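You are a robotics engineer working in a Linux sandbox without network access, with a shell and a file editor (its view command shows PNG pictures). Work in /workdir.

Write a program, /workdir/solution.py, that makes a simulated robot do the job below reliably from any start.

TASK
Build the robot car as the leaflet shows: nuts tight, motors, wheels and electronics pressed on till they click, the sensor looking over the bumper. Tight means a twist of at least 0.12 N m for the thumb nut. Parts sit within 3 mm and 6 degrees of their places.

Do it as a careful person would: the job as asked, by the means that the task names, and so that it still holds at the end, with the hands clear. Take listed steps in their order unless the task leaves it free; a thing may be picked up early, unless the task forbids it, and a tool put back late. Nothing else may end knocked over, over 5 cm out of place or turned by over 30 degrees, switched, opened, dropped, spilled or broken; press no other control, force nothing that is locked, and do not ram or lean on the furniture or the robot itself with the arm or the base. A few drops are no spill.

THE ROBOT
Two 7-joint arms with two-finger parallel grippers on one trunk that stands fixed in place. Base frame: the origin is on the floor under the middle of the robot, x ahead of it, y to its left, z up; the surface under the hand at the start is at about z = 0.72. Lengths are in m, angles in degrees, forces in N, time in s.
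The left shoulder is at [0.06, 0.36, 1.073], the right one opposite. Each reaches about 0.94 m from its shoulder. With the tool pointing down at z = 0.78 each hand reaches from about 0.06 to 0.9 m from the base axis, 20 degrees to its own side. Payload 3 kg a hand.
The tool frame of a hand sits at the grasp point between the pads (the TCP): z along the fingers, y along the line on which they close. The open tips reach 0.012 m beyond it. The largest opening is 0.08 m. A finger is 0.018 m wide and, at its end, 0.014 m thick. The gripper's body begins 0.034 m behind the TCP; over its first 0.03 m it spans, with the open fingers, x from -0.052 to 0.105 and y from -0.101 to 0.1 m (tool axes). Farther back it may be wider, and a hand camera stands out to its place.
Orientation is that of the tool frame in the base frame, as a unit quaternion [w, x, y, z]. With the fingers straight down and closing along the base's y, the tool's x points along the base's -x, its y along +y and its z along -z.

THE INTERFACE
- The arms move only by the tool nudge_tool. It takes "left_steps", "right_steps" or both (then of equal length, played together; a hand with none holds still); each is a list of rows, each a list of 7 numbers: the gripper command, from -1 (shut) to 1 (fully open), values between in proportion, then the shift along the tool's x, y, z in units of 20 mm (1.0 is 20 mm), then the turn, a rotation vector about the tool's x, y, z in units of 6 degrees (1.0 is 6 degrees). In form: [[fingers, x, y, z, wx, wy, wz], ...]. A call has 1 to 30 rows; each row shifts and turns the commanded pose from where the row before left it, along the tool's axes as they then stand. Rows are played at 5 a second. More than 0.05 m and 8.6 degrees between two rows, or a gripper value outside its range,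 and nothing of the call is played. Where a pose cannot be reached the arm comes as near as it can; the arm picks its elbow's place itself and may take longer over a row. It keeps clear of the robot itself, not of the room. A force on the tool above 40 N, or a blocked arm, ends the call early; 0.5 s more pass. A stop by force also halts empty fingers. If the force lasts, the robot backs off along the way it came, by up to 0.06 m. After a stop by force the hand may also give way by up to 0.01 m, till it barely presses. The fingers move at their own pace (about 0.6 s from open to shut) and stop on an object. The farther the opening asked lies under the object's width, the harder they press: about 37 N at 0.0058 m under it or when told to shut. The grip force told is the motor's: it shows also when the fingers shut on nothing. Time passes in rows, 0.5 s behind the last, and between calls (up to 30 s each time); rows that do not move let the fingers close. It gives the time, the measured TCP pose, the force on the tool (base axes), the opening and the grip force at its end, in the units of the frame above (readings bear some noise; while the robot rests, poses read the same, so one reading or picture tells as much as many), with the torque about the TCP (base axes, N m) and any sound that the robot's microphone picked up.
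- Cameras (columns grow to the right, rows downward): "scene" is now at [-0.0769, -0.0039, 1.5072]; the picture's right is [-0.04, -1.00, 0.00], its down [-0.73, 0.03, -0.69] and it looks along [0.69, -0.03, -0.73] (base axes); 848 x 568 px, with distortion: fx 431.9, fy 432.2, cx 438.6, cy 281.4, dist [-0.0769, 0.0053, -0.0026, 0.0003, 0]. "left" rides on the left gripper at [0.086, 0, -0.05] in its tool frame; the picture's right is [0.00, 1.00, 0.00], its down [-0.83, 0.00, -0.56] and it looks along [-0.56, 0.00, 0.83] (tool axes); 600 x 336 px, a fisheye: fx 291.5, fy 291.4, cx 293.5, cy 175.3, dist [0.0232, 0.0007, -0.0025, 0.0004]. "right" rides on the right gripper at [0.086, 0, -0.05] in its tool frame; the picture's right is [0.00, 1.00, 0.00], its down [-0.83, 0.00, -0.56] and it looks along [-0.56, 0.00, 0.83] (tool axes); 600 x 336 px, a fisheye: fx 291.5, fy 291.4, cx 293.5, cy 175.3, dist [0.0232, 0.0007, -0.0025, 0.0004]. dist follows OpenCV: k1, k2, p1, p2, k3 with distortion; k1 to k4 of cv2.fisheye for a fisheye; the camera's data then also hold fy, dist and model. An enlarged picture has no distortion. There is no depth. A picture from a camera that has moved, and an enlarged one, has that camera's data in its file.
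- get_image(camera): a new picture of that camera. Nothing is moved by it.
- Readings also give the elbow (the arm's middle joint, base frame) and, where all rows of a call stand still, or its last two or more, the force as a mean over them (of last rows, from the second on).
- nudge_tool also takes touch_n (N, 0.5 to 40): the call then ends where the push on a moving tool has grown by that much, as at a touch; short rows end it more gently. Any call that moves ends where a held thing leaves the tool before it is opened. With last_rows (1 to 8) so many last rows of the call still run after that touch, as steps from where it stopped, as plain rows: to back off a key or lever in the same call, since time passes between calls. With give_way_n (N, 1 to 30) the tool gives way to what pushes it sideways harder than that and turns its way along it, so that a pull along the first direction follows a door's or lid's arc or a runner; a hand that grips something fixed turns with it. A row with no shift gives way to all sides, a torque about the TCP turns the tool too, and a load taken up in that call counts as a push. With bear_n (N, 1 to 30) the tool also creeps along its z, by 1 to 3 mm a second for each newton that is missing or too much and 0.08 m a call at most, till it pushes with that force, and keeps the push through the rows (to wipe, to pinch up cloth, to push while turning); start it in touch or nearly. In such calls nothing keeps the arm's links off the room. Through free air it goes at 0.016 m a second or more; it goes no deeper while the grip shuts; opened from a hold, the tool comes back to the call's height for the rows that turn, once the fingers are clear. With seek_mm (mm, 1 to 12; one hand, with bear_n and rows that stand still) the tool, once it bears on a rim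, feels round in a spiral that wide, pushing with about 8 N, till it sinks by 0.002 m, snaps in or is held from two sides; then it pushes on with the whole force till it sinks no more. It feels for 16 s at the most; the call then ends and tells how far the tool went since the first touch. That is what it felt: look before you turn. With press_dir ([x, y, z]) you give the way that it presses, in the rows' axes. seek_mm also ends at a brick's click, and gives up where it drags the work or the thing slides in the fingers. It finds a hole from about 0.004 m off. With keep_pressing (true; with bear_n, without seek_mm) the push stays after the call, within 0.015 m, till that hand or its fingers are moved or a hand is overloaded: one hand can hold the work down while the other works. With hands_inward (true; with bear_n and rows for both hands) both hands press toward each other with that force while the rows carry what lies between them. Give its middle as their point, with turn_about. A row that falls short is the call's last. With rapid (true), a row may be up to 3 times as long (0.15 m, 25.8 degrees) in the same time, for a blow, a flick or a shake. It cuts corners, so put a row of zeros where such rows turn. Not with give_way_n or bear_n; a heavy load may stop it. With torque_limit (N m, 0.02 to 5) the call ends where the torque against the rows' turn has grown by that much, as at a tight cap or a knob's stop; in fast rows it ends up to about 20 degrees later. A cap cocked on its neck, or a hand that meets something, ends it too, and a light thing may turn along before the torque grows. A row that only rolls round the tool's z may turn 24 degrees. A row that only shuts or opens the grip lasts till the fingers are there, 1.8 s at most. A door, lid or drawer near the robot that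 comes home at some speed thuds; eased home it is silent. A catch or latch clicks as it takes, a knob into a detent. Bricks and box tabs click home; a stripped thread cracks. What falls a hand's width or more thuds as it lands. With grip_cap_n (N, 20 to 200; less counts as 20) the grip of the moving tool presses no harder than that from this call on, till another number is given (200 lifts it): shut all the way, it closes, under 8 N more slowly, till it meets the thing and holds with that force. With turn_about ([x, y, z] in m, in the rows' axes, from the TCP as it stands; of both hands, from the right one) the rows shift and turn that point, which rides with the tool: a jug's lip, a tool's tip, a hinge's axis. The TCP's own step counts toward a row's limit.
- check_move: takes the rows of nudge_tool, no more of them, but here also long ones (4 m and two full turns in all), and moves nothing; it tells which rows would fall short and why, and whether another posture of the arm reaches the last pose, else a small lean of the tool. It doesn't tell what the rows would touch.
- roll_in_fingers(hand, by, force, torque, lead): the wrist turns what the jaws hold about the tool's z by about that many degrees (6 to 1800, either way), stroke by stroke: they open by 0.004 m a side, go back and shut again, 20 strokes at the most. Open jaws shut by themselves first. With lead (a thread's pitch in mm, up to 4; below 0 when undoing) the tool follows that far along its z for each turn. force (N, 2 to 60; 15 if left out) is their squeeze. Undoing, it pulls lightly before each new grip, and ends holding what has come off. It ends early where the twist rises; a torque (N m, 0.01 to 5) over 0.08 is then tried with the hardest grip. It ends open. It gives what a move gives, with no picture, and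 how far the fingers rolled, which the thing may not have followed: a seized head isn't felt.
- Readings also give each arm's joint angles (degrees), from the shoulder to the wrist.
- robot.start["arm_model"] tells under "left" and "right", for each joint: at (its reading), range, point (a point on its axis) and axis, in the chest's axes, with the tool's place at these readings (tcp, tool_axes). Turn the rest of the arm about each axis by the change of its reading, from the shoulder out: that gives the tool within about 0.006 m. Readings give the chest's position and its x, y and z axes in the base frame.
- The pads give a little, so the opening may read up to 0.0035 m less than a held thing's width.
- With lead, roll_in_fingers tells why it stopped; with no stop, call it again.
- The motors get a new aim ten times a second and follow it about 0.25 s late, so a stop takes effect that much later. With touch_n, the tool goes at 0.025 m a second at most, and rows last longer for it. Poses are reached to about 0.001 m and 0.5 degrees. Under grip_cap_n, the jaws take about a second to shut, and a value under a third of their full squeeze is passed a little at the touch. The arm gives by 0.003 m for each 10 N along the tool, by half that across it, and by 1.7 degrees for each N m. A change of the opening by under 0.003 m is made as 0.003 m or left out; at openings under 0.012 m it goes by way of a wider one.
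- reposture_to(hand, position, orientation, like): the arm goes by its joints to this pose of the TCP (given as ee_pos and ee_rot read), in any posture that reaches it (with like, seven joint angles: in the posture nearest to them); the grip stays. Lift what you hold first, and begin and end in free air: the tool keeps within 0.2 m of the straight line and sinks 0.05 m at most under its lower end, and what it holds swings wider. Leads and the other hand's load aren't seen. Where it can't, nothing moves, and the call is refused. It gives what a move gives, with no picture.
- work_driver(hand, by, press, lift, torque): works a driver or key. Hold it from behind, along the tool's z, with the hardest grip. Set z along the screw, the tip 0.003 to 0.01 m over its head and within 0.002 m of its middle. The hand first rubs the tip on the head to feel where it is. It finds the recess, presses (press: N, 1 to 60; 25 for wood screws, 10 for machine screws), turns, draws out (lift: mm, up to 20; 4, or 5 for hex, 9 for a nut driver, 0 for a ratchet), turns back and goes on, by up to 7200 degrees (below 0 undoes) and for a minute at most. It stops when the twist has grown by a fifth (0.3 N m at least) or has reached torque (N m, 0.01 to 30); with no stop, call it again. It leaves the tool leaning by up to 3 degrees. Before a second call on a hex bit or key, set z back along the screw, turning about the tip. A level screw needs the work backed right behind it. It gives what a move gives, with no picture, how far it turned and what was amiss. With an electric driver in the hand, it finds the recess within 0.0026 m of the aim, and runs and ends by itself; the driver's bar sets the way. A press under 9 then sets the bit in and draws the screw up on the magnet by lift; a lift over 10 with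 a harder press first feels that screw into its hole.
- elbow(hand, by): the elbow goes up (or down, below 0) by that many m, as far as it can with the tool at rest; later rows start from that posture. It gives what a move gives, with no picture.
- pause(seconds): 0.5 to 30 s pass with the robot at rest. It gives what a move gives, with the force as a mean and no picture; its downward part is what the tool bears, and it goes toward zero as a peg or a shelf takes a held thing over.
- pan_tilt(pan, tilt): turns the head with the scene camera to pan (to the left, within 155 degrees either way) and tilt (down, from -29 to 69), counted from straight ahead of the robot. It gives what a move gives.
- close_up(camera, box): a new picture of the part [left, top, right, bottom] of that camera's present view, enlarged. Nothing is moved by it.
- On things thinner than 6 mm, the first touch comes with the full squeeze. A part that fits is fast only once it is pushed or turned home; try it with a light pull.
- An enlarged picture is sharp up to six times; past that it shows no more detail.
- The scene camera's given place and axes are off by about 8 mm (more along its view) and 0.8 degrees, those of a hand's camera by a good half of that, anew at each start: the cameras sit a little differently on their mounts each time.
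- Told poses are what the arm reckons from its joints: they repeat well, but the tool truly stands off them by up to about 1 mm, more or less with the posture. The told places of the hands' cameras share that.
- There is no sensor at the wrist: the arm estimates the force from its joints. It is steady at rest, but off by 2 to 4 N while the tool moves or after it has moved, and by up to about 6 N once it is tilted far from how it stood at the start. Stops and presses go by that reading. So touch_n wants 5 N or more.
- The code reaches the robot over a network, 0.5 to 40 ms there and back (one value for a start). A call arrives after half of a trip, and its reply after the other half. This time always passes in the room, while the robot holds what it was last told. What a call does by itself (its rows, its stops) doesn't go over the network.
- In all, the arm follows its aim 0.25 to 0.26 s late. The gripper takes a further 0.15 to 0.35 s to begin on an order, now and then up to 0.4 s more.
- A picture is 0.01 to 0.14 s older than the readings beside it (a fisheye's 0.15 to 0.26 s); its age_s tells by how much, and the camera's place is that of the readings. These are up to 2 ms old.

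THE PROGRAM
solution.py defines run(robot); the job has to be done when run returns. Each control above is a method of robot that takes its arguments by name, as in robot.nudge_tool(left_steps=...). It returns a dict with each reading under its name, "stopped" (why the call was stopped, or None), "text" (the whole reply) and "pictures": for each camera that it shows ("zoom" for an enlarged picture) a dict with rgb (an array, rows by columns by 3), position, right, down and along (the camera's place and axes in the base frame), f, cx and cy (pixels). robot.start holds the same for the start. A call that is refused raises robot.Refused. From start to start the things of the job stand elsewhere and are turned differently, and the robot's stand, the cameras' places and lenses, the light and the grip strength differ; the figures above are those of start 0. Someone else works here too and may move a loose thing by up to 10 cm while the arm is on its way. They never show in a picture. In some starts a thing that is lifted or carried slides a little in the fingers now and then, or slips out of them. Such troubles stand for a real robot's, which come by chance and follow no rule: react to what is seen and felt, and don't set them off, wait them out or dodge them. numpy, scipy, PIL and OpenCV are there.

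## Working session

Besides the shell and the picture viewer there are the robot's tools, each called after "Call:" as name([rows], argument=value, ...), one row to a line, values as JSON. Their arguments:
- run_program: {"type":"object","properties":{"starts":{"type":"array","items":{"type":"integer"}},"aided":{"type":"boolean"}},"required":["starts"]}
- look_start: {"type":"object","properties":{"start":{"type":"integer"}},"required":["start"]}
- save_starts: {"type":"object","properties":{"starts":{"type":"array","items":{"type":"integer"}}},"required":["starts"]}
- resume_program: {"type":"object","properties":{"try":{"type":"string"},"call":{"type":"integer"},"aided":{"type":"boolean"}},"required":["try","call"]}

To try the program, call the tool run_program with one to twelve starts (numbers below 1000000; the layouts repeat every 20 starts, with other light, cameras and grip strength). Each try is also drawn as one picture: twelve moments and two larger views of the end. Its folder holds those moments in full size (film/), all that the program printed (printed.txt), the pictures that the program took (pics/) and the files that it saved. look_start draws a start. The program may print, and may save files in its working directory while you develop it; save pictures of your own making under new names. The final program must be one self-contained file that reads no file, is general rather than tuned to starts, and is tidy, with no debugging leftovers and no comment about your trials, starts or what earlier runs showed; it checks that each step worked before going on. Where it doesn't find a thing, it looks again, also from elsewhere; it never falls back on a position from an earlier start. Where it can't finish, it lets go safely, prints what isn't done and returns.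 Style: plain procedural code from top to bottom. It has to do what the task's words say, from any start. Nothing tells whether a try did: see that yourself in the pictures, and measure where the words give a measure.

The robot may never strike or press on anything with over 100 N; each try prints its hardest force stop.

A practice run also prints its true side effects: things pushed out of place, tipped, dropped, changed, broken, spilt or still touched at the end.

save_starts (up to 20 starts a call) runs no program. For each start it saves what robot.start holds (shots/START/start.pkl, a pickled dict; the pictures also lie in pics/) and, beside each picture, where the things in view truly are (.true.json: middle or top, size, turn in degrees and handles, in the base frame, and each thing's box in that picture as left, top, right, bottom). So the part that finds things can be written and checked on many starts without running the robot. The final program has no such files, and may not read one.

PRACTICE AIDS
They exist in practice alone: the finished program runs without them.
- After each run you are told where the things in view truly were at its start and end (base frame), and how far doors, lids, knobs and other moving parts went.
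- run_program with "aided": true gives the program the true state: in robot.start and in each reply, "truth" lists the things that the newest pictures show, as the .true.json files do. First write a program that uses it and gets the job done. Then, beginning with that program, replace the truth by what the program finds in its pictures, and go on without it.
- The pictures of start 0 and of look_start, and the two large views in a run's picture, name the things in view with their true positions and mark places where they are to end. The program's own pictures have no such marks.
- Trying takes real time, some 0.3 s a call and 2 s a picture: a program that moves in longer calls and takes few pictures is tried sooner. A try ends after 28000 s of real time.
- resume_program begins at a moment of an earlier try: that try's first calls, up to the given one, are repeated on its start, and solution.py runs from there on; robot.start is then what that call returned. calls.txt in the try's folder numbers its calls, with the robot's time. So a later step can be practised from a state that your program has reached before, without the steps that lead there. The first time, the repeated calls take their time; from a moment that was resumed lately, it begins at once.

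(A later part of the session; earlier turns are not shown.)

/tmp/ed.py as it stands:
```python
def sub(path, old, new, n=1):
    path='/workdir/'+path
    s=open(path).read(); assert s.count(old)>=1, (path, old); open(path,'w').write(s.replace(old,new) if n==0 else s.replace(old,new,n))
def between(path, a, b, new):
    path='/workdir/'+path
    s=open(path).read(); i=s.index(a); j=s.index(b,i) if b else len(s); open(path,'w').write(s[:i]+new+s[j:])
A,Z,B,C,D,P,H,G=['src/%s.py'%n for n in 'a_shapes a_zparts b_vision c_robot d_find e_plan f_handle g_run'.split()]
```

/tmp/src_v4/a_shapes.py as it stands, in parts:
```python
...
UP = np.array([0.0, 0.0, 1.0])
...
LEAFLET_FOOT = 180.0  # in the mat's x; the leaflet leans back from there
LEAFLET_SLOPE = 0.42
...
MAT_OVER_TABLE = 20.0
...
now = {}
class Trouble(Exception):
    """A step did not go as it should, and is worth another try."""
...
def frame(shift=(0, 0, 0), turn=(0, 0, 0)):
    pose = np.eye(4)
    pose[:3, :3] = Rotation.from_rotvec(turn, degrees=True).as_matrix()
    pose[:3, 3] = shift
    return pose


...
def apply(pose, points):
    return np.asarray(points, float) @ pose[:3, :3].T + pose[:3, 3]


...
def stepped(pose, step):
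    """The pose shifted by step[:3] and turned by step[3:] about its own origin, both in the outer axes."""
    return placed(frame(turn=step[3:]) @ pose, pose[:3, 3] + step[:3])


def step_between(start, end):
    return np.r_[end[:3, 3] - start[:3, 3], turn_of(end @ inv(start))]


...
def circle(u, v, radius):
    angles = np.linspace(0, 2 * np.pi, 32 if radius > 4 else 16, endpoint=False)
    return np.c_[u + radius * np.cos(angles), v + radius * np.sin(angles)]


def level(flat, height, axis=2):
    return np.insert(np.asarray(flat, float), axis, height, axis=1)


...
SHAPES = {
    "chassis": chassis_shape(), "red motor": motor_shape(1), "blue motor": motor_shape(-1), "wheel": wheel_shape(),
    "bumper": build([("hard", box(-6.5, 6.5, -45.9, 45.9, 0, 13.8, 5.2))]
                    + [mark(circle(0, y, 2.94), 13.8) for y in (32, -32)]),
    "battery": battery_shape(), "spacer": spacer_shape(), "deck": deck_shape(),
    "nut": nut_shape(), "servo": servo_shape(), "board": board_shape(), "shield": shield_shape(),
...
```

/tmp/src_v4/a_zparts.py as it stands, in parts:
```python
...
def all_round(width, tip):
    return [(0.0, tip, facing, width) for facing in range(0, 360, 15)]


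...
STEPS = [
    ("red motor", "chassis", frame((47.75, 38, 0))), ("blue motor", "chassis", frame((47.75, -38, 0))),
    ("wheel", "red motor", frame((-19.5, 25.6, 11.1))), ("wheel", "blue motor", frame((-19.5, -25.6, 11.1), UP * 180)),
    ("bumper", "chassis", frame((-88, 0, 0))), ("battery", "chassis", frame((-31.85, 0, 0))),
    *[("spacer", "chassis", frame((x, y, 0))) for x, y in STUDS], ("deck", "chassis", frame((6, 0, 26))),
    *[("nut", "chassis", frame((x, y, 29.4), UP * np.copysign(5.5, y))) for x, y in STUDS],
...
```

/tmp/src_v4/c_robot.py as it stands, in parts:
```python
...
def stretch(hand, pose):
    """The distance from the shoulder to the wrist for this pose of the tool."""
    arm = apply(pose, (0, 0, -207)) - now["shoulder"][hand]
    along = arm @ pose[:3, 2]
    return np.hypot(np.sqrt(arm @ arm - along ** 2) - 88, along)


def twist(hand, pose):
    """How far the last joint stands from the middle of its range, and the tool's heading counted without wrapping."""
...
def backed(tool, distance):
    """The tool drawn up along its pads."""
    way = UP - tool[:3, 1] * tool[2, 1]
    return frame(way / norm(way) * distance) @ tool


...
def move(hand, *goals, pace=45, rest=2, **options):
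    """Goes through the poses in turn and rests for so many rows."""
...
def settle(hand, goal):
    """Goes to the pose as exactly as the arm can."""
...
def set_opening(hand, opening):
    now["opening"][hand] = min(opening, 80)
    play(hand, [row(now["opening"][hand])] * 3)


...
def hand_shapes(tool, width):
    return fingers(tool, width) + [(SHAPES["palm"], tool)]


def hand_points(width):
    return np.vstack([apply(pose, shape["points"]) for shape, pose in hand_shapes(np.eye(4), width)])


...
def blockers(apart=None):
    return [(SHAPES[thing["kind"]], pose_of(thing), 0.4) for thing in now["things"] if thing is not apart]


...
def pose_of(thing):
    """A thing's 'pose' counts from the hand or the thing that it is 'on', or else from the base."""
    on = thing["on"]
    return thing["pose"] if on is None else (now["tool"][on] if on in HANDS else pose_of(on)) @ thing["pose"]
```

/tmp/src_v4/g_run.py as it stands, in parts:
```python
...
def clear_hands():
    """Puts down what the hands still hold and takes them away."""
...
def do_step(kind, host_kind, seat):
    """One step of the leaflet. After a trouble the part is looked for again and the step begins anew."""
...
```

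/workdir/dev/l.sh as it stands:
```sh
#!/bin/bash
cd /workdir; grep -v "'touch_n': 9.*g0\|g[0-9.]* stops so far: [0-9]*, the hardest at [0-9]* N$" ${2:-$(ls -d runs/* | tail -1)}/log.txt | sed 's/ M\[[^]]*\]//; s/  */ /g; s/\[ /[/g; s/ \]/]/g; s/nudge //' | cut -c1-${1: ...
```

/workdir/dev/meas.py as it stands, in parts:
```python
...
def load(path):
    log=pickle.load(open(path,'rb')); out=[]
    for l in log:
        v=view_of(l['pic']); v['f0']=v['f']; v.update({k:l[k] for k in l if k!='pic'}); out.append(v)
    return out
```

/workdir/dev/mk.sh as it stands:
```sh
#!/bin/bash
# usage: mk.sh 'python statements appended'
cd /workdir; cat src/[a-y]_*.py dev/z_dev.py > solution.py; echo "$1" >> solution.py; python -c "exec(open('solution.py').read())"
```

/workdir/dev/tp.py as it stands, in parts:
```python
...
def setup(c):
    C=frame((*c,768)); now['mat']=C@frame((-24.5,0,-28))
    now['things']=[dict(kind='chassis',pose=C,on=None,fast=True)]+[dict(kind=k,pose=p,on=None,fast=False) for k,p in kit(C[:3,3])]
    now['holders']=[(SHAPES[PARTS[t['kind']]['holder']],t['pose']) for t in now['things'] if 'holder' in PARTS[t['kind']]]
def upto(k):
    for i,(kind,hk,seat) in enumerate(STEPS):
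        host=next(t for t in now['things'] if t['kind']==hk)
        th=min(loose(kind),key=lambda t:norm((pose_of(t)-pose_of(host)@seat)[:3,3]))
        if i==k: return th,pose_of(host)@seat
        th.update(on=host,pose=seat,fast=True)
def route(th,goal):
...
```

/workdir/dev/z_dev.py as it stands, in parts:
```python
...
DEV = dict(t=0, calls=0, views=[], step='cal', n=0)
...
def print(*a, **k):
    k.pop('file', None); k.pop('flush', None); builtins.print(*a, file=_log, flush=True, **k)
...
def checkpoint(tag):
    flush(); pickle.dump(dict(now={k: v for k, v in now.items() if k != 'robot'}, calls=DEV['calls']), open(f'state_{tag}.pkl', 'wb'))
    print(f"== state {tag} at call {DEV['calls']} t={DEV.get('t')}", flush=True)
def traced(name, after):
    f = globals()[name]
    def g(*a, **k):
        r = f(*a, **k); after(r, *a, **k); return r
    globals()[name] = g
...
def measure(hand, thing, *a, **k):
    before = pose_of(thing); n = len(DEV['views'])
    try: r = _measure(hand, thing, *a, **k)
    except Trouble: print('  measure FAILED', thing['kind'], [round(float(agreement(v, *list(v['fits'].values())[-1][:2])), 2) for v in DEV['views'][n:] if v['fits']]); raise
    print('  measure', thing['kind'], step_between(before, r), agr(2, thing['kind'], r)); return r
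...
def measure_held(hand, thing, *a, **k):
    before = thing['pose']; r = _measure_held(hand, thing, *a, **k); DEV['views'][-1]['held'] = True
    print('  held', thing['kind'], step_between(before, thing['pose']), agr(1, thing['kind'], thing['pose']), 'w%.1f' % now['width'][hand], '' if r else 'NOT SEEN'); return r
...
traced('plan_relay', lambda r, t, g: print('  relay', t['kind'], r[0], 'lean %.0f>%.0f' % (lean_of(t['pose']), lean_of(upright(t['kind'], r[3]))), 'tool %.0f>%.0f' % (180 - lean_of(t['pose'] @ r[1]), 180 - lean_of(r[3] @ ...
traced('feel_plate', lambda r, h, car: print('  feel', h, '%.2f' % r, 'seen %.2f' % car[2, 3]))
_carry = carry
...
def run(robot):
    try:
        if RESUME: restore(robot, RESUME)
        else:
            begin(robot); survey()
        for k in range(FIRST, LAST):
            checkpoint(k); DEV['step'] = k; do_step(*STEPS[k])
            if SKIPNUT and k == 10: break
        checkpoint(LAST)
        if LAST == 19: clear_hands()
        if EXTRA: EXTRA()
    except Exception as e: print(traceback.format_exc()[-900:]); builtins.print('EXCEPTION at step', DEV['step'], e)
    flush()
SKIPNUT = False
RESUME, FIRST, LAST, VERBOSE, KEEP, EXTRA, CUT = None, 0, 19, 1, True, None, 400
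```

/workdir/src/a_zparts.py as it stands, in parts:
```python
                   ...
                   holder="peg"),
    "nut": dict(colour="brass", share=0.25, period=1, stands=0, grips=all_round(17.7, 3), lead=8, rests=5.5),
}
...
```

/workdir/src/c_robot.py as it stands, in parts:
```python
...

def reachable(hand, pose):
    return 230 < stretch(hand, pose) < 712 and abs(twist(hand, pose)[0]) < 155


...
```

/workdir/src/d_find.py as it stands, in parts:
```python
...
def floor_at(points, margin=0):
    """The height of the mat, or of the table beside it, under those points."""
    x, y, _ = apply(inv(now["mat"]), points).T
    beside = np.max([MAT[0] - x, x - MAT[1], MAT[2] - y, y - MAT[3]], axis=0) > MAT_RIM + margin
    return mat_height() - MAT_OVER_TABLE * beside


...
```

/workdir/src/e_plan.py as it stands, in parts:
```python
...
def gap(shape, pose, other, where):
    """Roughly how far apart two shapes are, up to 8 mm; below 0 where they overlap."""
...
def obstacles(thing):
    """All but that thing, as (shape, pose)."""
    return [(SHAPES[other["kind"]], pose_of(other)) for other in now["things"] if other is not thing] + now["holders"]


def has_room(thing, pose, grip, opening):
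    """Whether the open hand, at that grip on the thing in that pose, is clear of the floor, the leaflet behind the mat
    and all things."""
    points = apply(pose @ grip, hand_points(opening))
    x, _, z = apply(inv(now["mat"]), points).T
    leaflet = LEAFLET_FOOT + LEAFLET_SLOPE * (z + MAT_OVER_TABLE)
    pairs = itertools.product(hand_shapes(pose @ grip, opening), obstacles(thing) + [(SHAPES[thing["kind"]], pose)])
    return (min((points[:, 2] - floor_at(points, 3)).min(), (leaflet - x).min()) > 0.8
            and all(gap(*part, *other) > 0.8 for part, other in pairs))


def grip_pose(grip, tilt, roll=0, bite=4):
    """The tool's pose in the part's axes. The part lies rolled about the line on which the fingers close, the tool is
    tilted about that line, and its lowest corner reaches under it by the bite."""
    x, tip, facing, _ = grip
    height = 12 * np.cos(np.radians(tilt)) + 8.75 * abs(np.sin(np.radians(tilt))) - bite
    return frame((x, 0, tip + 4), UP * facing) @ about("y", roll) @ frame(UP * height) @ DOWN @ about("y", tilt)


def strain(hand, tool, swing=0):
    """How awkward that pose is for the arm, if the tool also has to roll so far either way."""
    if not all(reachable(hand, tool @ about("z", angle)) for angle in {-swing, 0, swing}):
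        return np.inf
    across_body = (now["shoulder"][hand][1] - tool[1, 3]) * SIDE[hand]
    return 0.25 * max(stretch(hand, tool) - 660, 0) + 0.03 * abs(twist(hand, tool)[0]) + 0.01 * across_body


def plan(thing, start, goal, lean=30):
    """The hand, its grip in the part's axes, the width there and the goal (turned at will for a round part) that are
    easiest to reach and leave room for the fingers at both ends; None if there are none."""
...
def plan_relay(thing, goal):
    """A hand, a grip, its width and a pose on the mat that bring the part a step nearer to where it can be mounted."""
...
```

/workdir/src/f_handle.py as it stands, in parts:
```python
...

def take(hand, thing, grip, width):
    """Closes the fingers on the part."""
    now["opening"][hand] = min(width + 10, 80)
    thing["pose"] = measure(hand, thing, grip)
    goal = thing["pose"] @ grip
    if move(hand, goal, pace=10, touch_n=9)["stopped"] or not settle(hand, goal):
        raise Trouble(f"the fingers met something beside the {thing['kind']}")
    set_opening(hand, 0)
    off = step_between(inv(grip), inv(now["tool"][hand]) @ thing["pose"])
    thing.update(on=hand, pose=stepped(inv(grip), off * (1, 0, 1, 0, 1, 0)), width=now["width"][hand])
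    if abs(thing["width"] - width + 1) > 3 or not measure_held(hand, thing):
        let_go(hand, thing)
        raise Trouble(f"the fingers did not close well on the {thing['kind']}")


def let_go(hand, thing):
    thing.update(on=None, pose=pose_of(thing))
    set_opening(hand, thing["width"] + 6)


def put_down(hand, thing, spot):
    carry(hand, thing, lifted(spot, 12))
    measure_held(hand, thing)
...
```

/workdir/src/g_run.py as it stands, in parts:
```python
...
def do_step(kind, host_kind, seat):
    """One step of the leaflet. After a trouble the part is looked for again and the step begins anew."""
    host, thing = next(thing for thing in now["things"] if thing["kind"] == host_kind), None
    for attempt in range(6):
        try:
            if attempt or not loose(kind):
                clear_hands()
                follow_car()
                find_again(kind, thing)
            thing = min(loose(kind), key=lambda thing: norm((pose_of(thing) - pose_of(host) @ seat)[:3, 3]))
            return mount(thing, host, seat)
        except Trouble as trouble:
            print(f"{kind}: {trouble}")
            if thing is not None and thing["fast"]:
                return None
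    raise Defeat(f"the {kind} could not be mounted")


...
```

View /workdir/runs/037_start73/film.png

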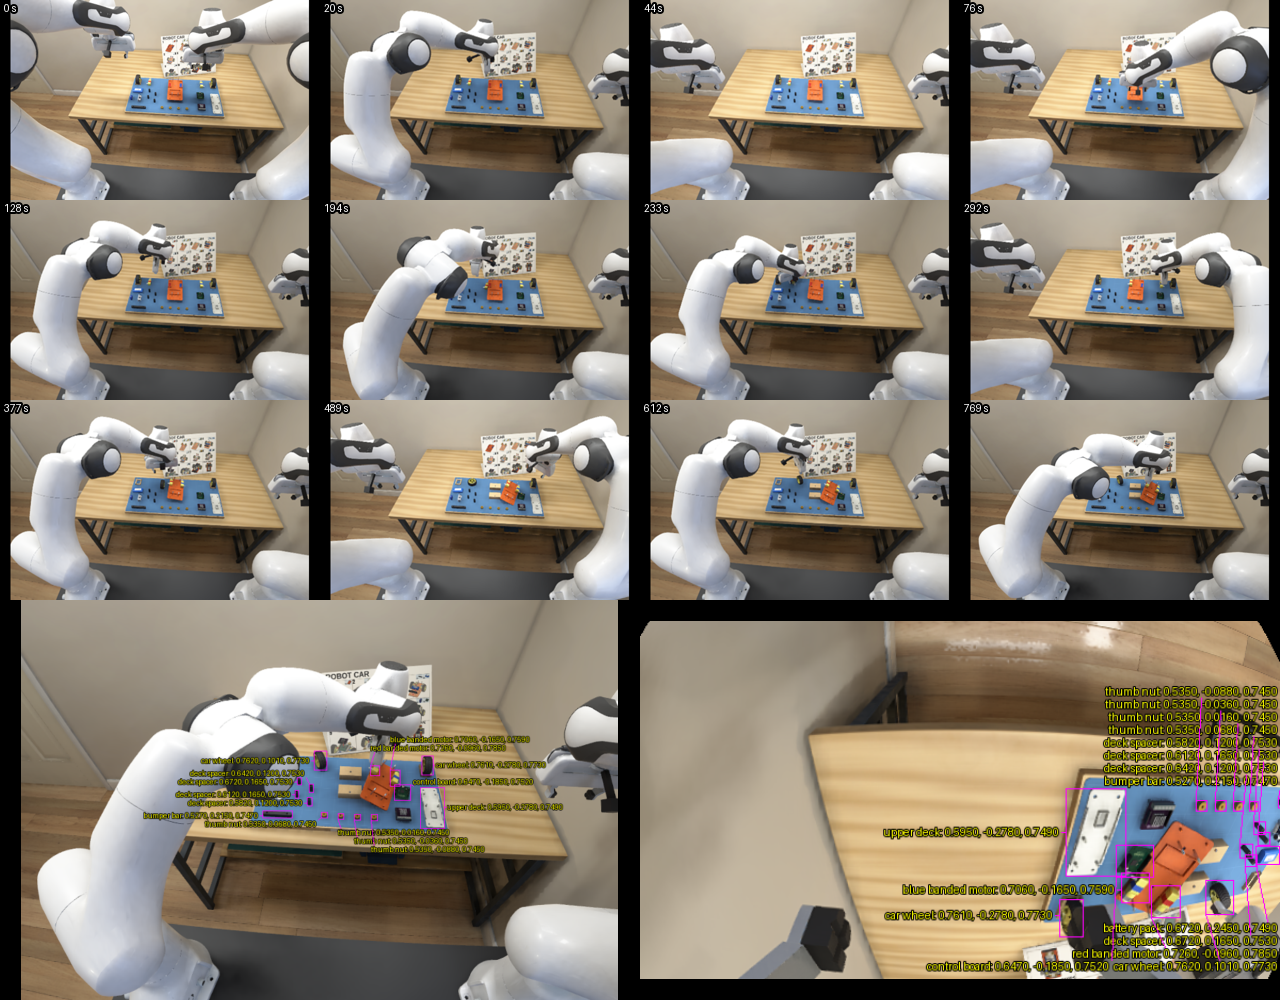

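```bash
cd /workdir; dev/l.sh 170 runs/037_start77 | cut -c1-150 | sed -n '/state 11/,$p' | grep -v "^ parts\|^ File\|^ *~" | head -75; dev/l.sh 170 runs/037_start77 | sed -n '1,/state 11/p' | grep -v "^ measure\|^ held\|^ took\|^==\|^ parts" | cut -c1-150
```

```text
== state 11 at call 313 t=623.8
 measure chassis [0.28 -0.23 -0.01 0.19 0.18 0.13] [0.55, 0.46]
 measure nut [-0.69 -0.22 1.05 -0.21 -0.11 0.] [0.61, 0.56]
 held nut [-0.11 -0.2 0.22 0.18 0.21 -0.03] [0.55] w16.9 
 took nut right facing 120 tilt 0 at [0. 0. 15.] stretch 389
 FORCED SLIP
nut: the nut slipped out of the fingers
 lying nut at [93. 161. -23.] up [0. 0. 1.] lean 0 [0.69, 0.72, 0.64] [('thumb nut', [1.0, 1.0, -0.0], 0)] 7s
 measure chassis [0.3 0.16 -0.45 -0.28 0.36 -0.42] [0.56, 0.43]
 measure nut [-0.61 1.1 0.77 0.01 0. 0.] [0.64, 0.6]
 held nut [0.01 -0.3 0.2 -0. 0.27 -0.03] [0.62] w16.9 
 took nut right facing -30 tilt 0 at [0. 0. 15.] stretch 650
 held nut [-0.19 -0.03 -0.09 -0.01 0.07 -0.03] [0.52] w16.9 
 #354 {'touch_n': 8} [0.07 0.3 6.99 0.05 -0.35 0.05] F[1.5 -0.7 1.4] w16.9 g27.3 stopped in row 4: touch
 #356 {'bear_n': 8, 'seek_mm': 4} [-0.67 0.1 6.99 0.06 -0.58 -0.29] F[-0.8 -1.2 7.9] w16.9 g27.4 the right tool went since the first touch: [-0.0008, 
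 held nut [-0.01 0.14 0.1 -0.06 -1.38 -0.03] [0.51] w16.9 
 #360 {'touch_n': 8} [-0.11 0.25 6.88 0.27 0.12 0.2] F[-1. -0.7 1.9] w16.9 g27.6 stopped in row 4: touch
 #362 {'bear_n': 8, 'seek_mm': 4} [-0.89 0.28 6.88 0.4 -0.34 0.2] F[-1.1 -0.1 8.4] w16.9 g26.2 the right tool went since the first touch: [-0.0009, -0
 held nut [-0.12 0.05 -0.18 -0.09 -2.42 -0.04] [0.42] w16.9 
 #366 {'touch_n': 8} [-0.27 0.19 7.27 0.11 -0.01 -0.22] F[0.1 0.8 1.8] w16.9 g27.3 stopped in row 4: touch
 #368 {'bear_n': 8, 'seek_mm': 4} [-0.34 1.56 6.57 -0.03 -0.14 -1.13] F[-0.3 0.5 7.7] w16.9 g27.0 the right tool went since the first touch: [-0.0002,
 #421 {'torque_limit': 0.22} [77.5 19.65 43.8] F[0.1 2.1 -0.2] w16.9 g27.1 stopped in row 4: the torque grew by the amount asked; the commanded pose i
 #433 {'torque_limit': 0.22} [78.2 18.65 43.1] F[2.5 2.1 -0.7] w16.7 g27.2 stopped in row 3: the torque grew by the amount asked; the commanded pose i
 #446 {'torque_limit': 0.22} [78.5 18.65 43.7] F[1.9 0.6 0.] w17.1 g27.1 stopped in row 6: the torque grew by the amount asked; the commanded pose is 
 #458 {'torque_limit': 0.22} [77.9 18.95 44.3] F[-0.3 1.4 -0.5] w16.7 g27.2 stopped in row 3: the torque grew by the amount asked; the commanded pose 
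 #469 {'torque_limit': 0.22} [78.1 18.55 44.1] F[-0.6 0.9 -1.2] w16.7 g26.7 stopped in row 3: the torque grew by the amount asked; the commanded pose 
 #473 {'torque_limit': 0.22} [78.5 18.65 43.7] F[-0.1 1.2 -2.8] w17.1 g27.0 stopped in row 7: the torque grew by the amount asked; the commanded pose 
 measure nut [-0.15 0.61 0.14 0.09 0.16 0.] [0.43, 0.45]
== state 12 at call 479 t=1047.3
 measure chassis [0.11 -0.28 -0.01 0.11 0.23 0.45] [0.61, 0.51]
 measure nut [-0.6 -0.39 0.85 -0.04 -0.02 -0.] [0.61, 0.6]
 held nut [-0.15 -0.25 0.29 0.02 0.2 0.04] [0.59] w16.9 
 took nut right facing 60 tilt 0 at [0. 0. 15.] stretch 353
 held nut [-0.16 -0.11 -0. 0.09 0.07 0.] [0.48] w16.9 
 #495 {'touch_n': 8} [0. -0.04 6.1 -0.19 -0.02 0.18] F[0.4 1.2 1.7] w16.9 g27.2 stopped in row 6: touch
 #544 {'torque_limit': 0.22} [78.48 -19.25 44.7] F[-0.4 1.4 -0.8] w16.9 g27.5 stopped in row 3: the torque grew by the amount asked; the commanded pos
 #548 {'torque_limit': 0.22} [78.28 -19.35 44.4] F[2. 0.8 0.9] w16.9 g27.1 stopped in row 3: the torque grew by the amount asked; the commanded pose i
 measure nut [-0.07 -0.04 0.95 0.01 0.16 -0.] [0.47, 0.44]
== state 13 at call 554 t=1256.3
 measure chassis [-0.21 -0.3 0.2 -0.01 0.08 0.03] [0.69, 0.66]
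 measure nut [-0.65 -0.2 0.91 -0.01 -0.06 0.] [0.51, 0.57]
 held nut [-0.11 -0.03 0.32 -0.02 0.24 0.] [0.49] w17.1 
 took nut right facing 90 tilt 0 at [0. 0. 15.] stretch 424
 FORCED SLIP
nut: the nut slipped out of the fingers
 lying nut at [-111. 17. -22.] up [0.03 -0. -1.] lean 179 [0.55, 0.74, 0.53] [('thumb nut', [1.0, 1.0, -1.0], 180)] 6s
 relay nut right lean 179>90 tool 40>51 w 17.7 to [-144. 110. -12.]
 measure nut [-0.94 0.08 0.39 0.24 0.13 -0.] [0.57, 0.44]
nut: the fingers met something beside the nut
 lying nut at [-111. 17. -23.] up [0.02 0. -1.] lean 179 [0.57, 0.72, 0.55] [('thumb nut', [1.0, 0.0, -1.0], 180)] 9s
 relay nut right lean 179>90 tool 40>51 w 17.7 to [-144. 110. -12.]
 measure nut [-0.07 0.23 -0.04 0.04 -0.06 -0.] [0.55, 0.44]
nut: the fingers met something beside the nut
 lying nut at [-111. 17. -23.] up [0.02 -0. -1.] lean 179 [0.57, 0.73, 0.5] [('thumb nut', [1.0, 0.0, -1.0], 180)] 5s
 relay nut right lean 179>90 tool 40>49 w 17.7 to [-144. 110. -12.]
 measure nut [-0.93 -0.07 0.31 0.08 -0.58 -0.] [0.55, 0.44]
nut: the fingers met something beside the nut
 lying nut at [-111. 17. -22.] up [0.03 -0. -1.] lean 179 [0.56, 0.74, 0.55] [('thumb nut', [1.0, 0.0, -1.0], 180)] 6s
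 relay nut right lean 179>90 tool 40>49 w 17.7 to [-144. 110. -12.]
 measure nut [-0.62 0.01 0.03 0.21 -0.7 -0.] [0.57, 0.44]
nut: the fingers met something beside the nut
 lying nut at [-111. 17. -23.] up [0.01 -0. -1.] lean 180 [0.57, 0.76, 0.49] [('thumb nut', [1.0, 1.0, -1.0], 180)] 6s
 relay nut right lean 180>90 tool 40>50 w 17.7 to [-144. 110. -12.]
 measure nut [-0.61 0.16 0.39 0.11 -0.17 -0.] [0.57, 0.44]
 #661 {} [-112.6 17.44 19.8] F[-1.7 -0.5 -1.8] w27.9 g0.1 right hand out of reach, approached as far as the arm can: row 1 (row 1: joint 6 at its end 
 #662 {} [-112.4 17.84 18.4] F[0.6 -0.3 5.2] w27.9 g0.6 right hand out of reach, approached as far as the arm can: row 1 (row 1: joint 6 at its end (1
 #663 {} [-112.5 17.64 17.7] F[-1.4 -1.1 13.1] w28.1 g0.3 right hand out of reach, approached as far as the arm can: row 1 (row 1: joint 6 at its end 
 #664 {} [-113.4 17.84 15.8] F[-3.7 -0.3 11.8] w28.1 g0.9 right hand out of reach, approached as far as the arm can: row 1 (row 1: joint 6 at its end 
nut: the fingers met something beside the nut
Traceback (most recent call last):
<run_path>.Defeat: the nut could not be mounted

 #35 {'touch_n': 6} [513.2 -59.5 12.] F[-0.2 -0.5 1.6] w20.3 g0.0 stopped in row 8: touch
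 feel right 768.20 seen 754.03
 car [530.27 -60.07 768.2 0. 0. 0.02] mat [-24.46 0.48 -28. 0. 0. 0.01] 
 left mount [-1.32 -0.26 1.72 0.21 0.07 -0.31] 
 right mount [0.18 1.51 -2.16 -0.12 0.38 -0.03] 
 scene mount [-3.88 2.13 10.19 -0.76 -0.61 -0.12]
 #60 {'touch_n': 8} [0.04 0.65 1.58 0.28 0.19 0.18] F[0.4 0.2 0.3] w60.8 g26.8 stopped in row 6: touch
 #62 {'bear_n': 16} [-0.04 0.87 0.27 0.03 0.1 0.18] F[-3.5 -2.5 14.8] w60.8 g27.2 heard: snap
 #86 {'touch_n': 8} [-0.12 0.49 1.3 0.14 0.3 0.13] F[0.5 1.5 0.8] w60.8 g26.2 stopped in row 6: touch
 #88 {'bear_n': 16} [0.11 1.21 0.2 0.22 0.23 0.21] F[-3.7 -1.9 14.9] w60.8 g26.3 heard: snap
 #115 {'bear_n': 23} [0.14 -0.31 0.43 0.59 0.39 0.1] F[-2.8 21.9 5.6] w64.4 g26.7 heard: snap
 #142 {'bear_n': 23} [-0.06 0.48 -0.16 -0.34 0.11 -0.21] F[-1.7 -22.8 4.6] w64.4 g27.1 heard: snap
 #214 {'touch_n': 8} [-0. -0.45 0.65 -0.03 0.27 -0.12] F[-0.4 1.2 2.2] w11.8 g27.9 stopped in row 23: touch
```

View /workdir/runs/037_start77/film.png

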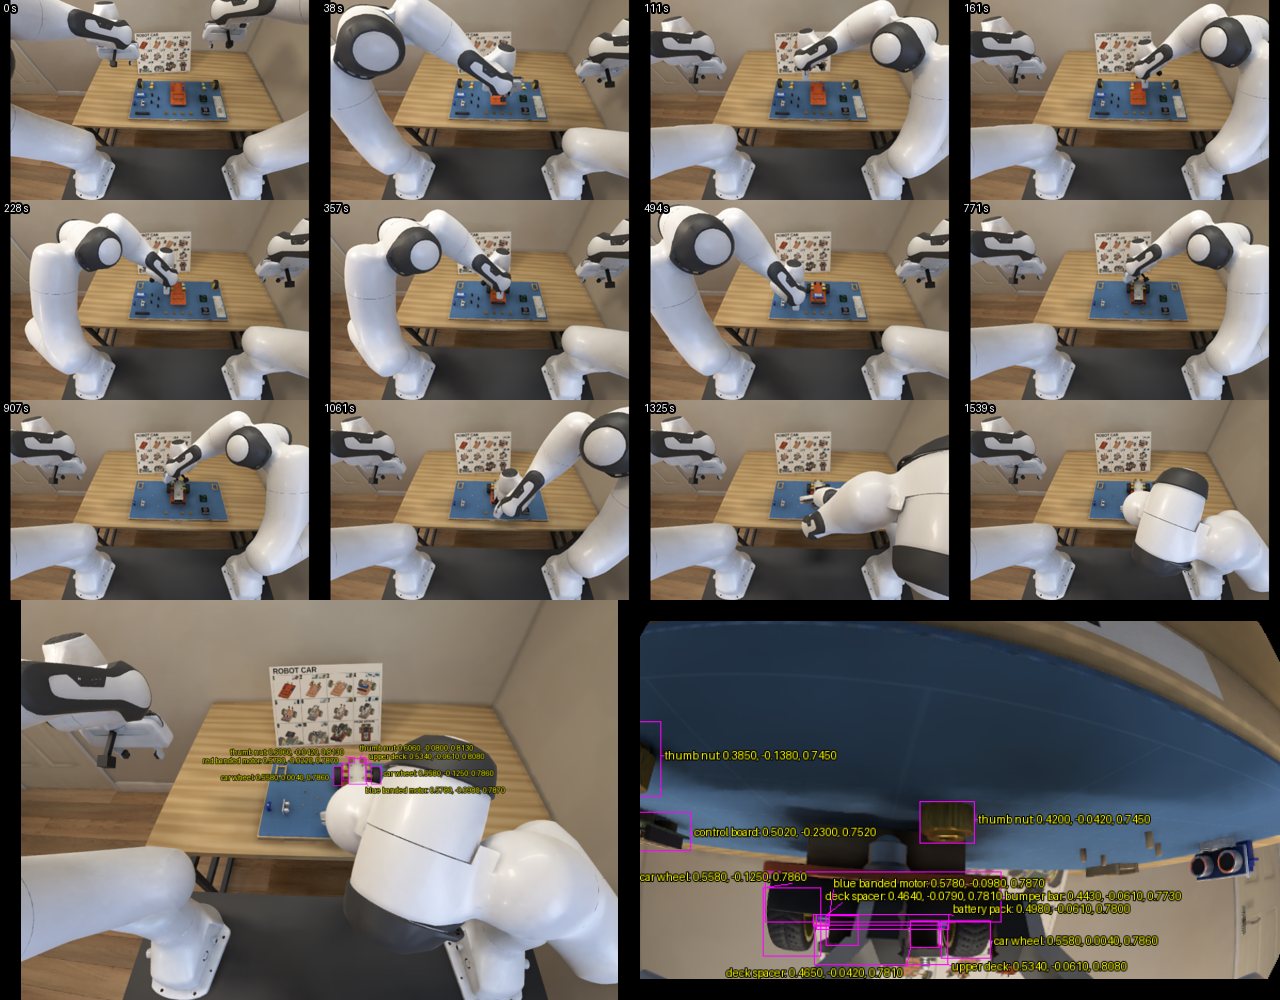

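```bash
cd /workdir; grep "#661\|#664" runs/037_start77/log.txt | cut -c90-420; python - <<'E'
import pickle,glob
S=pickle.load(open(sorted(glob.glob('/workdir/shots/*/start.pkl'))[0],'rb'))
m=S['arm_model']['right']
for k in m: print(k, m[k])
E
grep -h -A3 "held nut" runs/02[5-8]_*/log.txt | grep "bear_n': 5" | sed 's/ M\[[^]]*\]//; s/  */ /g; s/\[ /[/g' | awk '{print $7}' | tr '\n' ' '; grep -c "out of reach" runs/0[23]*/log.txt | grep -v ":0"; cat dev/tp.py
```

```text
0.1 right hand out of reach, approached as far as the arm can: row 1 (row 1: joint 6 at its end (1 is at the shoulder); short by 0.031 m and 0.0 degrees)
 g0.9 right hand out of reach, approached as far as the arm can: row 1 (row 1: joint 6 at its end (1 is at the shoulder); short by 0.026 m and 1.0 degrees)
at [18.99, -6.33, 5.49, 127.74, 0.67, 58.53, 24.02]
range [[-164.0, 164.0], [-99.0, 99.0], [-164.0, 164.0], [6.0, 174.0], [-164.0, 164.0], [-33.0, 179.0], [-209.0, 119.0]]
point [[0.06, -0.36, 0.0], [0.06, -0.36, 0.0], [0.0271, -0.3713, 0.3141], [0.1017, -0.3373, 0.3231], [0.4397, -0.1852, 0.1932], [0.4397, -0.1852, 0.1932], [0.5201, -0.1493, 0.0863]]
axis [[0.0, 0.0, 1.0], [-0.3254, 0.9456, 0.0], [-0.1042, -0.0358, 0.9939], [-0.4138, 0.9103, -0.0105], [0.779, 0.3481, -0.5216], [-0.4083, 0.9129, -0.0005], [0.0007, -0.0003, -1.0]]
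slides [False, False, False, False, False, False, False]
tcp [0.5202, -0.1493, -0.0137]
tool_axes [[-1.0, -0.0014, -0.0007], [-0.0014, 1.0, -0.0003], [0.0007, -0.0003, -1.0]]
5.65 48.4 5.87 48.9 6.08 48.8 5.29 47.9 4.73 50.31] 5.37 49.41] 5.61 48.91] 5.58 50.51] 5.67 50.88] 6.14 52.08] 5.86 50.68] 5.86 49.98] 5.64 51.11] 6.37 51.01] 5.41 51.71] 5.5 50.41] runs/027_start69/log.txt:12
runs/029_start72/log.txt:3
runs/037_start77/log.txt:5
exec(open('/workdir/dev/tv.py').read())
now['shoulder']={'left':np.array([60,360,1073.]),'right':np.array([60,-360,1073.])}
LAY=[(531,-60)]*3+[(531,40)]+[(581,-10)]*3+[(581,-160),(631,-60)]+[(631,-110)]*3+[(631,-10),(681,-60),(681,40),(681,-10),(681,-160)]+[(731,-110)]*3
def nm(r):
    h,g,w,goal=r; tilt=np.degrees(np.arcsin(g[2,0])); return f"{h[0]}{np.degrees(np.arctan2(-g[0,1],g[1,1])):.0f}"+(f"/{tilt:.0f}" if abs(tilt)>1 else '')
def setup(c):
    C=frame((*c,768)); now['mat']=C@frame((-24.5,0,-28))
    now['things']=[dict(kind='chassis',pose=C,on=None,fast=True)]+[dict(kind=k,pose=p,on=None,fast=False) for k,p in kit(C[:3,3])]
    now['holders']=[(SHAPES[PARTS[t['kind']]['holder']],t['pose']) for t in now['things'] if 'holder' in PARTS[t['kind']]]
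def upto(k):
    for i,(kind,hk,seat) in enumerate(STEPS):
        host=next(t for t in now['things'] if t['kind']==hk)
        th=min(loose(kind),key=lambda t:norm((pose_of(t)-pose_of(host)@seat)[:3,3]))
        if i==k: return th,pose_of(host)@seat
        th.update(on=host,pose=seat,fast=True)
def route(th,goal):
    s=''
    for _ in range(5):
        r=plan(th,th['pose'],goal)
        if r: return s+nm(r)
        try: h,g,w,spot=plan_relay(th,goal)
        except Trouble: return s+'NONE'
        sp=upright(th['kind'],spot); P=apply(spot,SHAPES[th['kind']]['points'])
        s+=f"RELAY({h[0]} lean{lean_of(th['pose']):.0f}>{lean_of(sp):.0f} tool{180-lean_of(th['pose']@g):.0f}>{180-lean_of(spot@g):.0f} fall{P[:,2].min()-mat_height():.0f} at{v6(inv(CAR())@spot)[:2].round().astype(int)}) "
        if lean_of(sp)<25 or 65<lean_of(sp)<115: ax=np.cross(sp[:3,2],UP); sp=stepped(sp,np.r_[0,0,0,ax/(norm(ax)+1e-9)*(lean_of(sp)-90*(lean_of(sp)>45))])
        th['pose']=lifted(sp,mat_height()-apply(sp,SHAPES[th['kind']]['points'])[:,2].min())
    return s+'LOOP'
if __name__=='__main__':
  for c in sorted(set(LAY)):
    t0=time.time(); s=str(c)
    for k in range(19):
        setup(c); th,goal=upto(k); s+=f" {th['kind'][:3]}:"+route(th,goal)
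    print(s,f'{time.time()-t0:.0f}s',flush=True)
```

```bash
cd /workdir; grep -h "out of reach" runs/027_start69/log.txt runs/029_start72/log.txt | sed 's/F\[.*as the arm can//' | cut -c1-170 | sed -n '1,3p;11,15p'; python dev/tp.py > /tmp/tp_before.txt; cut -c1-330 /tmp/tp_before.txt | sed -n '1p;12,13p'
```

```text
   #59 nudge {} [ 42.   155.01 109.78] : row 9 (row 9: the arm is stretched; short by 0.003 m and 4.0 degrees)
   #60 nudge {} [ 40.6  156.81 109.98] : row 1 (row 1: the arm is stretched; short by 0.005 m and 7.0 degrees)
   #62 nudge {} [ 40.1  156.71 109.88] : row 2 (row 2: the arm is stretched; short by 0.004 m and 6.0 degrees)
   #77 nudge {} [ 34.29 161.79  95.38] : row 1 (row 1: the arm is stretched; short by 0.003 m and 6.0 degrees)
   #79 nudge {} [ 33.79 162.99  95.08] : row 1 (row 1: the arm is stretched; short by 0.004 m and 6.0 degrees)
   #19 nudge {} [ -7.8    4.07 111.29] : row 5 (row 5: the arm is stretched; short by 0.023 m and 0.0 degrees)
    raise Trouble(f"the {hand} hand did not get through: {reply['stopped'] or 'out of reach'}")
<run_path>.Trouble: the left hand did not get through: out of reach
(531, -60) red:r90 blu:r90/5 whe:l-90 whe:r-90 bum:l-90 bat:l-90 spa:l-75 spa:l-75 spa:l-90 spa:l-75 dec:r-0 nut:r120 nut:r60 nut:r90 nut:r75 ser:l-0 boa:r-0 shi:r-0 sen:l180 2s
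(731, -110) red:RELAY(l lean0>0 tool15>15 fall0 at[ 30 160]) r90/10 blu:r90/5 whe:l-90/-10 whe:r-90 bum:r90 bat:l-90 spa:r75 spa:r45/-15 spa:r75 spa:r75 dec:r-0 nut:r30 nut:r60 nut:r90 nut:r60 ser:l-0 boa:r-0 shi:r-0 sen:r-0 2s
```

```bash
cd /workdir; python - <<'E'
exec(open('/tmp/ed.py').read())
sub(C,'''def reachable(hand, pose):''','''def wrist_bend(hand, pose):
    """How far the tool bends down from the line of the forearm. Below 0 the wrist soon meets a stop."""
    arm, length = apply(pose, (0, 0, -207)) - now["shoulder"][hand], stretch(hand, pose)
    forearm = np.arctan2(-arm[2], norm(arm[:2])) + np.arccos((length ** 2 + 393 ** 2 - 326 ** 2) / (2 * 393 * length))
    return np.degrees(np.arctan2(-pose[2, 2], pose[:2, 2] @ arm[:2] / norm(arm[:2])) - forearm) - 12


def reachable(hand, pose):''')
sub(P,'''    return 0.25 * max(stretch(hand, tool) - 660, 0) + 0.03 * abs(twist(hand, tool)[0]) + 0.01 * across_body
''','''    return (0.25 * max(stretch(hand, tool) - 660, 0) + 2 * max(-wrist_bend(hand, tool), 0)
            + 0.03 * abs(twist(hand, tool)[0]) + 0.01 * across_body)
''')
between(P,'def has_room(','def grip_pose','''def has_room(thing, pose, grip, opening):
    """Whether the open hand, on its way down to that grip on the thing in that pose, is clear of the floor, the leaflet
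    behind the mat and all things. A grip that has failed counts as having no room."""
    tool, others = pose @ grip, obstacles(thing) + [(SHAPES[thing["kind"]], pose)]
    points = apply(tool, hand_points(opening))
    x, _, z = apply(inv(now["mat"]), points).T
    leaflet = LEAFLET_FOOT + LEAFLET_SLOPE * (z + MAT_OVER_TABLE)
    pieces = (piece for distance in range(0, 45, 9) for piece in hand_shapes(backed(tool, distance), opening))
    return (min((points[:, 2] - floor_at(points, 3)).min(), (leaflet - x).min()) > 0.8
            and all(norm(step_between(tool, failed) * (3, 3, 3, 1, 1, 1)) > 25 for failed in now["failed grips"])
            and all(gap(*piece, *other) > 0.8 for piece in pieces for other in others))


def way_out(thing):
    """The least level shift after which a held part can be lifted without catching on anything."""
    shape, pose = SHAPES[thing["kind"]], pose_of(thing)

    def room(shift):
        return min(gap(shape, frame(shift) @ pose, other, where) for other, where, _ in blockers(thing))

    def rises(shift):
        return all(room(shift + UP * height) > 2 for height in range(3, 45, 3))

    shifts = [] if rises(0) else [level(circle(0, 0, 1), 0) * distance for distance in (4, 8, 16, 24)]
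    return next((shift for shift in itertools.chain(*shifts) if rises(shift) and room(shift / 2) > min(room(0), 1) - 0.5
                 and has_room(thing, frame(shift) @ pose, inv(thing["pose"]), thing["width"] + 5)), None)


''')
between(H,'def take(','def let_go','''def take(hand, thing, grip, width):
    """Closes the fingers on the part and draws it out from under whatever hangs over it."""
    now["opening"][hand] = min(width + 10, 80)
    thing["pose"] = measure(hand, thing, grip)
    goal = thing["pose"] @ grip
    stopped = move(hand, goal, pace=10, touch_n=9)["stopped"]
    if stopped or norm((goal - now["tool"][hand])[:3, 3]) > 4 or not settle(hand, goal):
        now["failed grips"].append(goal)
        raise Trouble(f"the fingers did not get round the {thing['kind']}")
    set_opening(hand, 0)
    off = step_between(inv(grip), inv(now["tool"][hand]) @ thing["pose"])
    thing.update(on=hand, pose=stepped(inv(grip), off * (1, 0, 1, 0, 1, 0)), width=now["width"][hand])
    if abs(thing["width"] - width + 1) > 3 or not measure_held(hand, thing):
        let_go(hand, thing)
        now["failed grips"].append(goal)
        raise Trouble(f"the fingers did not close well on the {thing['kind']}")
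    shift = way_out(thing)
    if shift is not None:
        move(hand, frame(shift + UP) @ goal, pace=3, touch_n=6)


''')
sub(P,'''    def room(shift):
        return min(gap(shape, frame(shift) @ pose,''','''    def room(shift):
        return min(gap(shape, frame(shift + np.zeros(3)) @ pose,''')
sub(P,'frame(shift + np.zeros(3)) @ pose','frame(shift) @ pose')
sub(P,'''"""The least level shift after which a held part can be lifted without catching on anything."""''','''"""The least level shift after which a held part can be lifted without catching on anything; None if it needs none."""''')
sub(P,'''can be lifted without catching on anything; None if it needs none."""''','''can be lifted without catching on anything, or None."""''')
sub(A,'grips=all_round(17.7, 3), lead=8, rests=5.5)','grips=all_round(17.7, 3), lead=8.4, rests=6)')
sub(G,'''thing["kind"] == host_kind), None
''','''thing["kind"] == host_kind), None
    now["failed grips"] = []
''')
sub(G,'for attempt in range(6):','for attempt in range(8):')
sub('dev/tp.py',"C=frame((*c,768));","C=frame((*c,768)); now['failed grips']=[];")
sub('dev/z_dev.py',"traced('feel_plate'","traced('way_out', lambda r, t: r is not None and print('  way out', r))\ntraced('feel_plate'")
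E
python dev/tp.py > /tmp/tp_after.txt; diff <(sed 's/ [0-9]*s$//' /tmp/tp_before.txt) <(sed 's/ [0-9]*s$//' /tmp/tp_after.txt) | cut -c1-300; awk '{print $NF}' /tmp/tp_after.txt | tr '\n' ' '
cat > /tmp/t.py <<'E'
exec(open('/workdir/dev/tp.py').read().split("if __name__")[0])
setup((681,-10)); th,goal=upto(0); C=now['things'][0]['pose']
for y,a in ((60,0),(59,4),(52,0)):
    th.update(on=None,pose=C@frame((49,y,-28),UP*a)); t0=time.time()
    try: h,g,w,spot=plan_relay(th,goal)
    except Trouble as e: print(e); continue
    now['tool']={h:th['pose']@g}; th.update(on=h,pose=inv(g),width=w-1); print(h,g[:3,3],w,way_out(th),time.time()-t0)
setup((531,-60)); th,goal=upto(13); C=now['things'][0]['pose']
th['pose']=C@frame((-111,17,-17.4),(180,0,0)); t0=time.time(); print(route(th,goal),time.time()-t0)
E
python /tmp/t.py
```

```text
1,12d0
< (531, -60) red:r90 blu:r90/5 whe:l-90 whe:r-90 bum:l-90 bat:l-90 spa:l-75 spa:l-75 spa:l-90 spa:l-75 dec:r-0 nut:r120 nut:r60 nut:r90 nut:r75 ser:l-0 boa:r-0 shi:r-0 sen:l180
< (531, 40) red:l-90/5 blu:l-90 whe:l-90 whe:r-90 bum:l-90 bat:l-90 spa:l-75 spa:l-60 spa:l-75 spa:l-60 dec:r-0 nut:l-60 nut:l-120 nut:l-75 nut:r90 ser:l-0 boa:r-0 shi:r-0 sen:l180
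< (581, -160) red:r90 blu:r90/5 whe:l-90 whe:r-90 bum:r90 bat:r90 spa:r75 spa:r75 spa:r90 spa:r90 dec:r-0 nut:r120 nut:r60 nut:r90 nut:r60 ser:r-0 boa:r-0 shi:r-0 sen:r-0
< (581, -10) red:l-90/5 blu:r90/5 whe:l-90 whe:r-90 bum:l-90 bat:l-90 spa:l-75 spa:l-60 spa:l-75 spa:l-75 dec:r-0 nut:l-60 nut:r60 nut:l-90 nut:r75 ser:l-0 boa:r-0 shi:r-0 sen:l180
< (631, -110) red:l-90/5 blu:r90/5 whe:l-90 whe:r-90 bum:l-90 bat:l-90 spa:r75 spa:r75 spa:r90 spa:r90 dec:r-0 nut:r120 nut:r60 nut:r90 nut:r60 ser:l-0 boa:r-0 shi:r-0 sen:r-0
< (631, -60) red:l-90/5 blu:r90/5 whe:l-90 whe:r-90 bum:l-90 bat:l-90 spa:r90 spa:r90 spa:l-75 spa:l-75 dec:r-0 nut:r120 nut:r60 nut:r90 nut:r75 ser:l-0 boa:r-0 shi:r-0 sen:l180
< (631, -10) red:l-90/5 blu:r90/5 whe:l-90 whe:r-90 bum:l-90 bat:l-90 spa:l-75 spa:l-60 spa:l-75 spa:l-60 dec:r-0 nut:l-60 nut:r60 nut:l-75 nut:r75 ser:l-0 boa:r-0 shi:r-0 sen:l180
< (681, -160) red:r90/-10 blu:r90/5 whe:l-90 whe:r-90 bum:r90 bat:r90 spa:r75 spa:r75 spa:r75 spa:r75 dec:r-0 nut:r30 nut:r60 nut:r90 nut:r60 ser:r-0 boa:r-0 shi:r-0 sen:r-0
< (681, -60) red:l-90/5 blu:r90/5 whe:l-90 whe:r-90 bum:l-90 bat:l-90 spa:r75 spa:r60/-5 spa:l-75 spa:l-75 dec:r-0 nut:r120 nut:r60 nut:r90 nut:r75 ser:l-0 boa:r-0 shi:r-0 sen:l180
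< (681, -10) red:l-90/5 blu:r90/5 whe:l-90 whe:r-90 bum:l-90 bat:l-90 spa:l-60 spa:l-60/-5 spa:l-75 spa:l-60 dec:r-0 nut:l-60 nut:r60 nut:l-75 nut:r75 ser:l-0 boa:r-0 shi:r-0 sen:l180
< (681, 40) red:l-90/5 blu:r90/5 whe:l-90 whe:r-90 bum:l-90 bat:l-90 spa:l-60 spa:l-60 spa:l-60 spa:l-60 dec:r-0 nut:l-60 nut:l-120 nut:l-75 nut:l-90 ser:l-0 boa:r-0 shi:l-0 sen:l180
< (731, -110) red:RELAY(l lean0>0 tool15>15 fall0 at[ 30 160]) r90/10 blu:r90/5 whe:l-90/-10 whe:r-90 bum:r90 bat:l-90 spa:r75 spa:r45/-15 spa:r75 spa:r75 dec:r-0 nut:r30 nut:r60 nut:r90 nut:r60 ser:l-0 boa:r-0 shi:r-0 sen:r-0Traceback (most recent call last):
  File "<stdin>", line 71, in <module>
  File "<string>", line 3, in sub
AssertionError: ('/workdir/src/a_shapes.py', 'grips=all_round(17.7, 3), lead=8, rests=5.5)')
Traceback (most recent call last):
  File "/workdir/dev/tp.py", line 32, in <module>
    setup(c); th,goal=upto(k); s+=f" {th['kind'][:3]}:"+route(th,goal)
                                                        ~~~~~^^^^^^^^^
  File "/workdir/dev/tp.py", line 19, in route
    r=plan(th,th['pose'],goal)
  File "/workdir/src/e_plan.py", line 82, in plan
    rooms[key] = has_room(thing, where, grip_pose(*key[1:]), here[3] + spare)
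                 ~~~~~~~~^^^^^^^^^^^^^^^^^^^^^^^^^^^^^^^^^^^^^^^^^^^^^^^^^^^^
  File "/workdir/src/e_plan.py", line 31, in has_room
    and all(norm(step_between(tool, failed) * (3, 3, 3, 1, 1, 1)) > 25 for failed in now["failed grips"])
                                                                                     ~~~^^^^^^^^^^^^^^^^
KeyError: 'failed grips'
Traceback (most recent call last):
  File "/tmp/t.py", line 5, in <module>
    try: h,g,w,spot=plan_relay(th,goal)
                    ~~~~~~~~~~^^^^^^^^^
  File "/workdir/src/e_plan.py", line 166, in plan_relay
    for hand, grip, width, end in itertools.islice(rightings(thing, thing["pose"]), 10):
                                  ~~~~~~~~~~~~~~~~^^^^^^^^^^^^^^^^^^^^^^^^^^^^^^^^^^^^^
  File "/workdir/src/e_plan.py", line 135, in rightings
    if cost < np.inf and has_room(thing, start, grip, width + 10):
                         ~~~~~~~~^^^^^^^^^^^^^^^^^^^^^^^^^^^^^^^^
  File "/workdir/src/e_plan.py", line 31, in has_room
    and all(norm(step_between(tool, failed) * (3, 3, 3, 1, 1, 1)) > 25 for failed in now["failed grips"])
                                                                                     ~~~^^^^^^^^^^^^^^^^
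KeyError: 'failed grips'
```

```bash
cd /workdir; python - <<'E'
exec(open('/tmp/ed.py').read())
sub(Z,'grips=all_round(17.7, 3), lead=8, rests=5.5)','grips=all_round(17.7, 3), lead=8.6, rests=6)')
sub(G,'''thing["kind"] == host_kind), None
''','''thing["kind"] == host_kind), None
    now["failed grips"] = []
''')
sub(G,'for attempt in range(6):','for attempt in range(8):')
sub('dev/tp.py',"C=frame((*c,768));","C=frame((*c,768)); now['failed grips']=[];")
sub('dev/z_dev.py',"traced('feel_plate'","traced('way_out', lambda r, t: r is not None and print('  way out', r))\ntraced('feel_plate'")
E
python dev/tp.py > /tmp/tp_after.txt; diff <(sed 's/ [0-9]*s$//' /tmp/tp_before.txt | tr ' ' '\n') <(sed 's/ [0-9]*s$//' /tmp/tp_after.txt| tr ' ' '\n') | cut -c1-300 | tr '\n' ' '; awk '{print $NF}' /tmp/tp_after.txt | tr '\n' ' '; python /tmp/t.py
```

```text
4s 3s 2s 2s 3s 4s 4s 3s 5s 4s 4s 5s left [ 0.  0. 22.] 61.2 [2.83 2.83 0.  ] 0.9496006965637207
right [ 0.    8.84 19.  ] 61.2 [3.06 7.39 0.  ] 1.1454854011535645
right [ 0.    8.84 19.  ] 61.2 [ 6.12 14.78  0.  ] 1.1617679595947266
RELAY(l lean180>100 tool30>50 fall5 at[-144  135]) RELAY(r lean90>10 tool50>30 fall7 at[-144  135]) l-60 2.935417652130127
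```

```bash
cd /workdir; python - <<'E'
exec(open('/tmp/ed.py').read())
sub('dev/z_dev.py',"""            checkpoint(k); DEV['step'] = k; do_step(*STEPS[k])
            if SKIPNUT and k == 10: break
""","""            if k in SKIP: continue
            checkpoint(k); DEV['step'] = k
            try: do_step(*STEPS[k])
            except Defeat as e:
                if not GO_ON: raise
                print('DEFEAT', k, e); builtins.print('DEFEAT', k, e); clear_hands(); SKIP.update({0: (2,), 1: (3,), 15: (18,), 16: (17,), 10: range(11, 19)}.get(k, ()))
""")
sub('dev/z_dev.py',"SKIPNUT = False","SKIP, GO_ON = set(), True")
E
dev/mk.sh 'KEEP=False; VERBOSE=0
_survey=survey
def survey():
    _survey(); a=now["things"][0]["pose"][0,3]<600
    SLIPS.update({10:0.5, 13:0.9, 15:0.6, 16:0.5, 17:0.6, 18:0.7} if a else {0:0.7, 2:0.8, 3:0.5, 4:0.8, 15:0.85, 17:0.9, 18:0.4}); SKIP.update((11,12,14) if a else (11,12,13,14))
'
```

```text
(no output)
```

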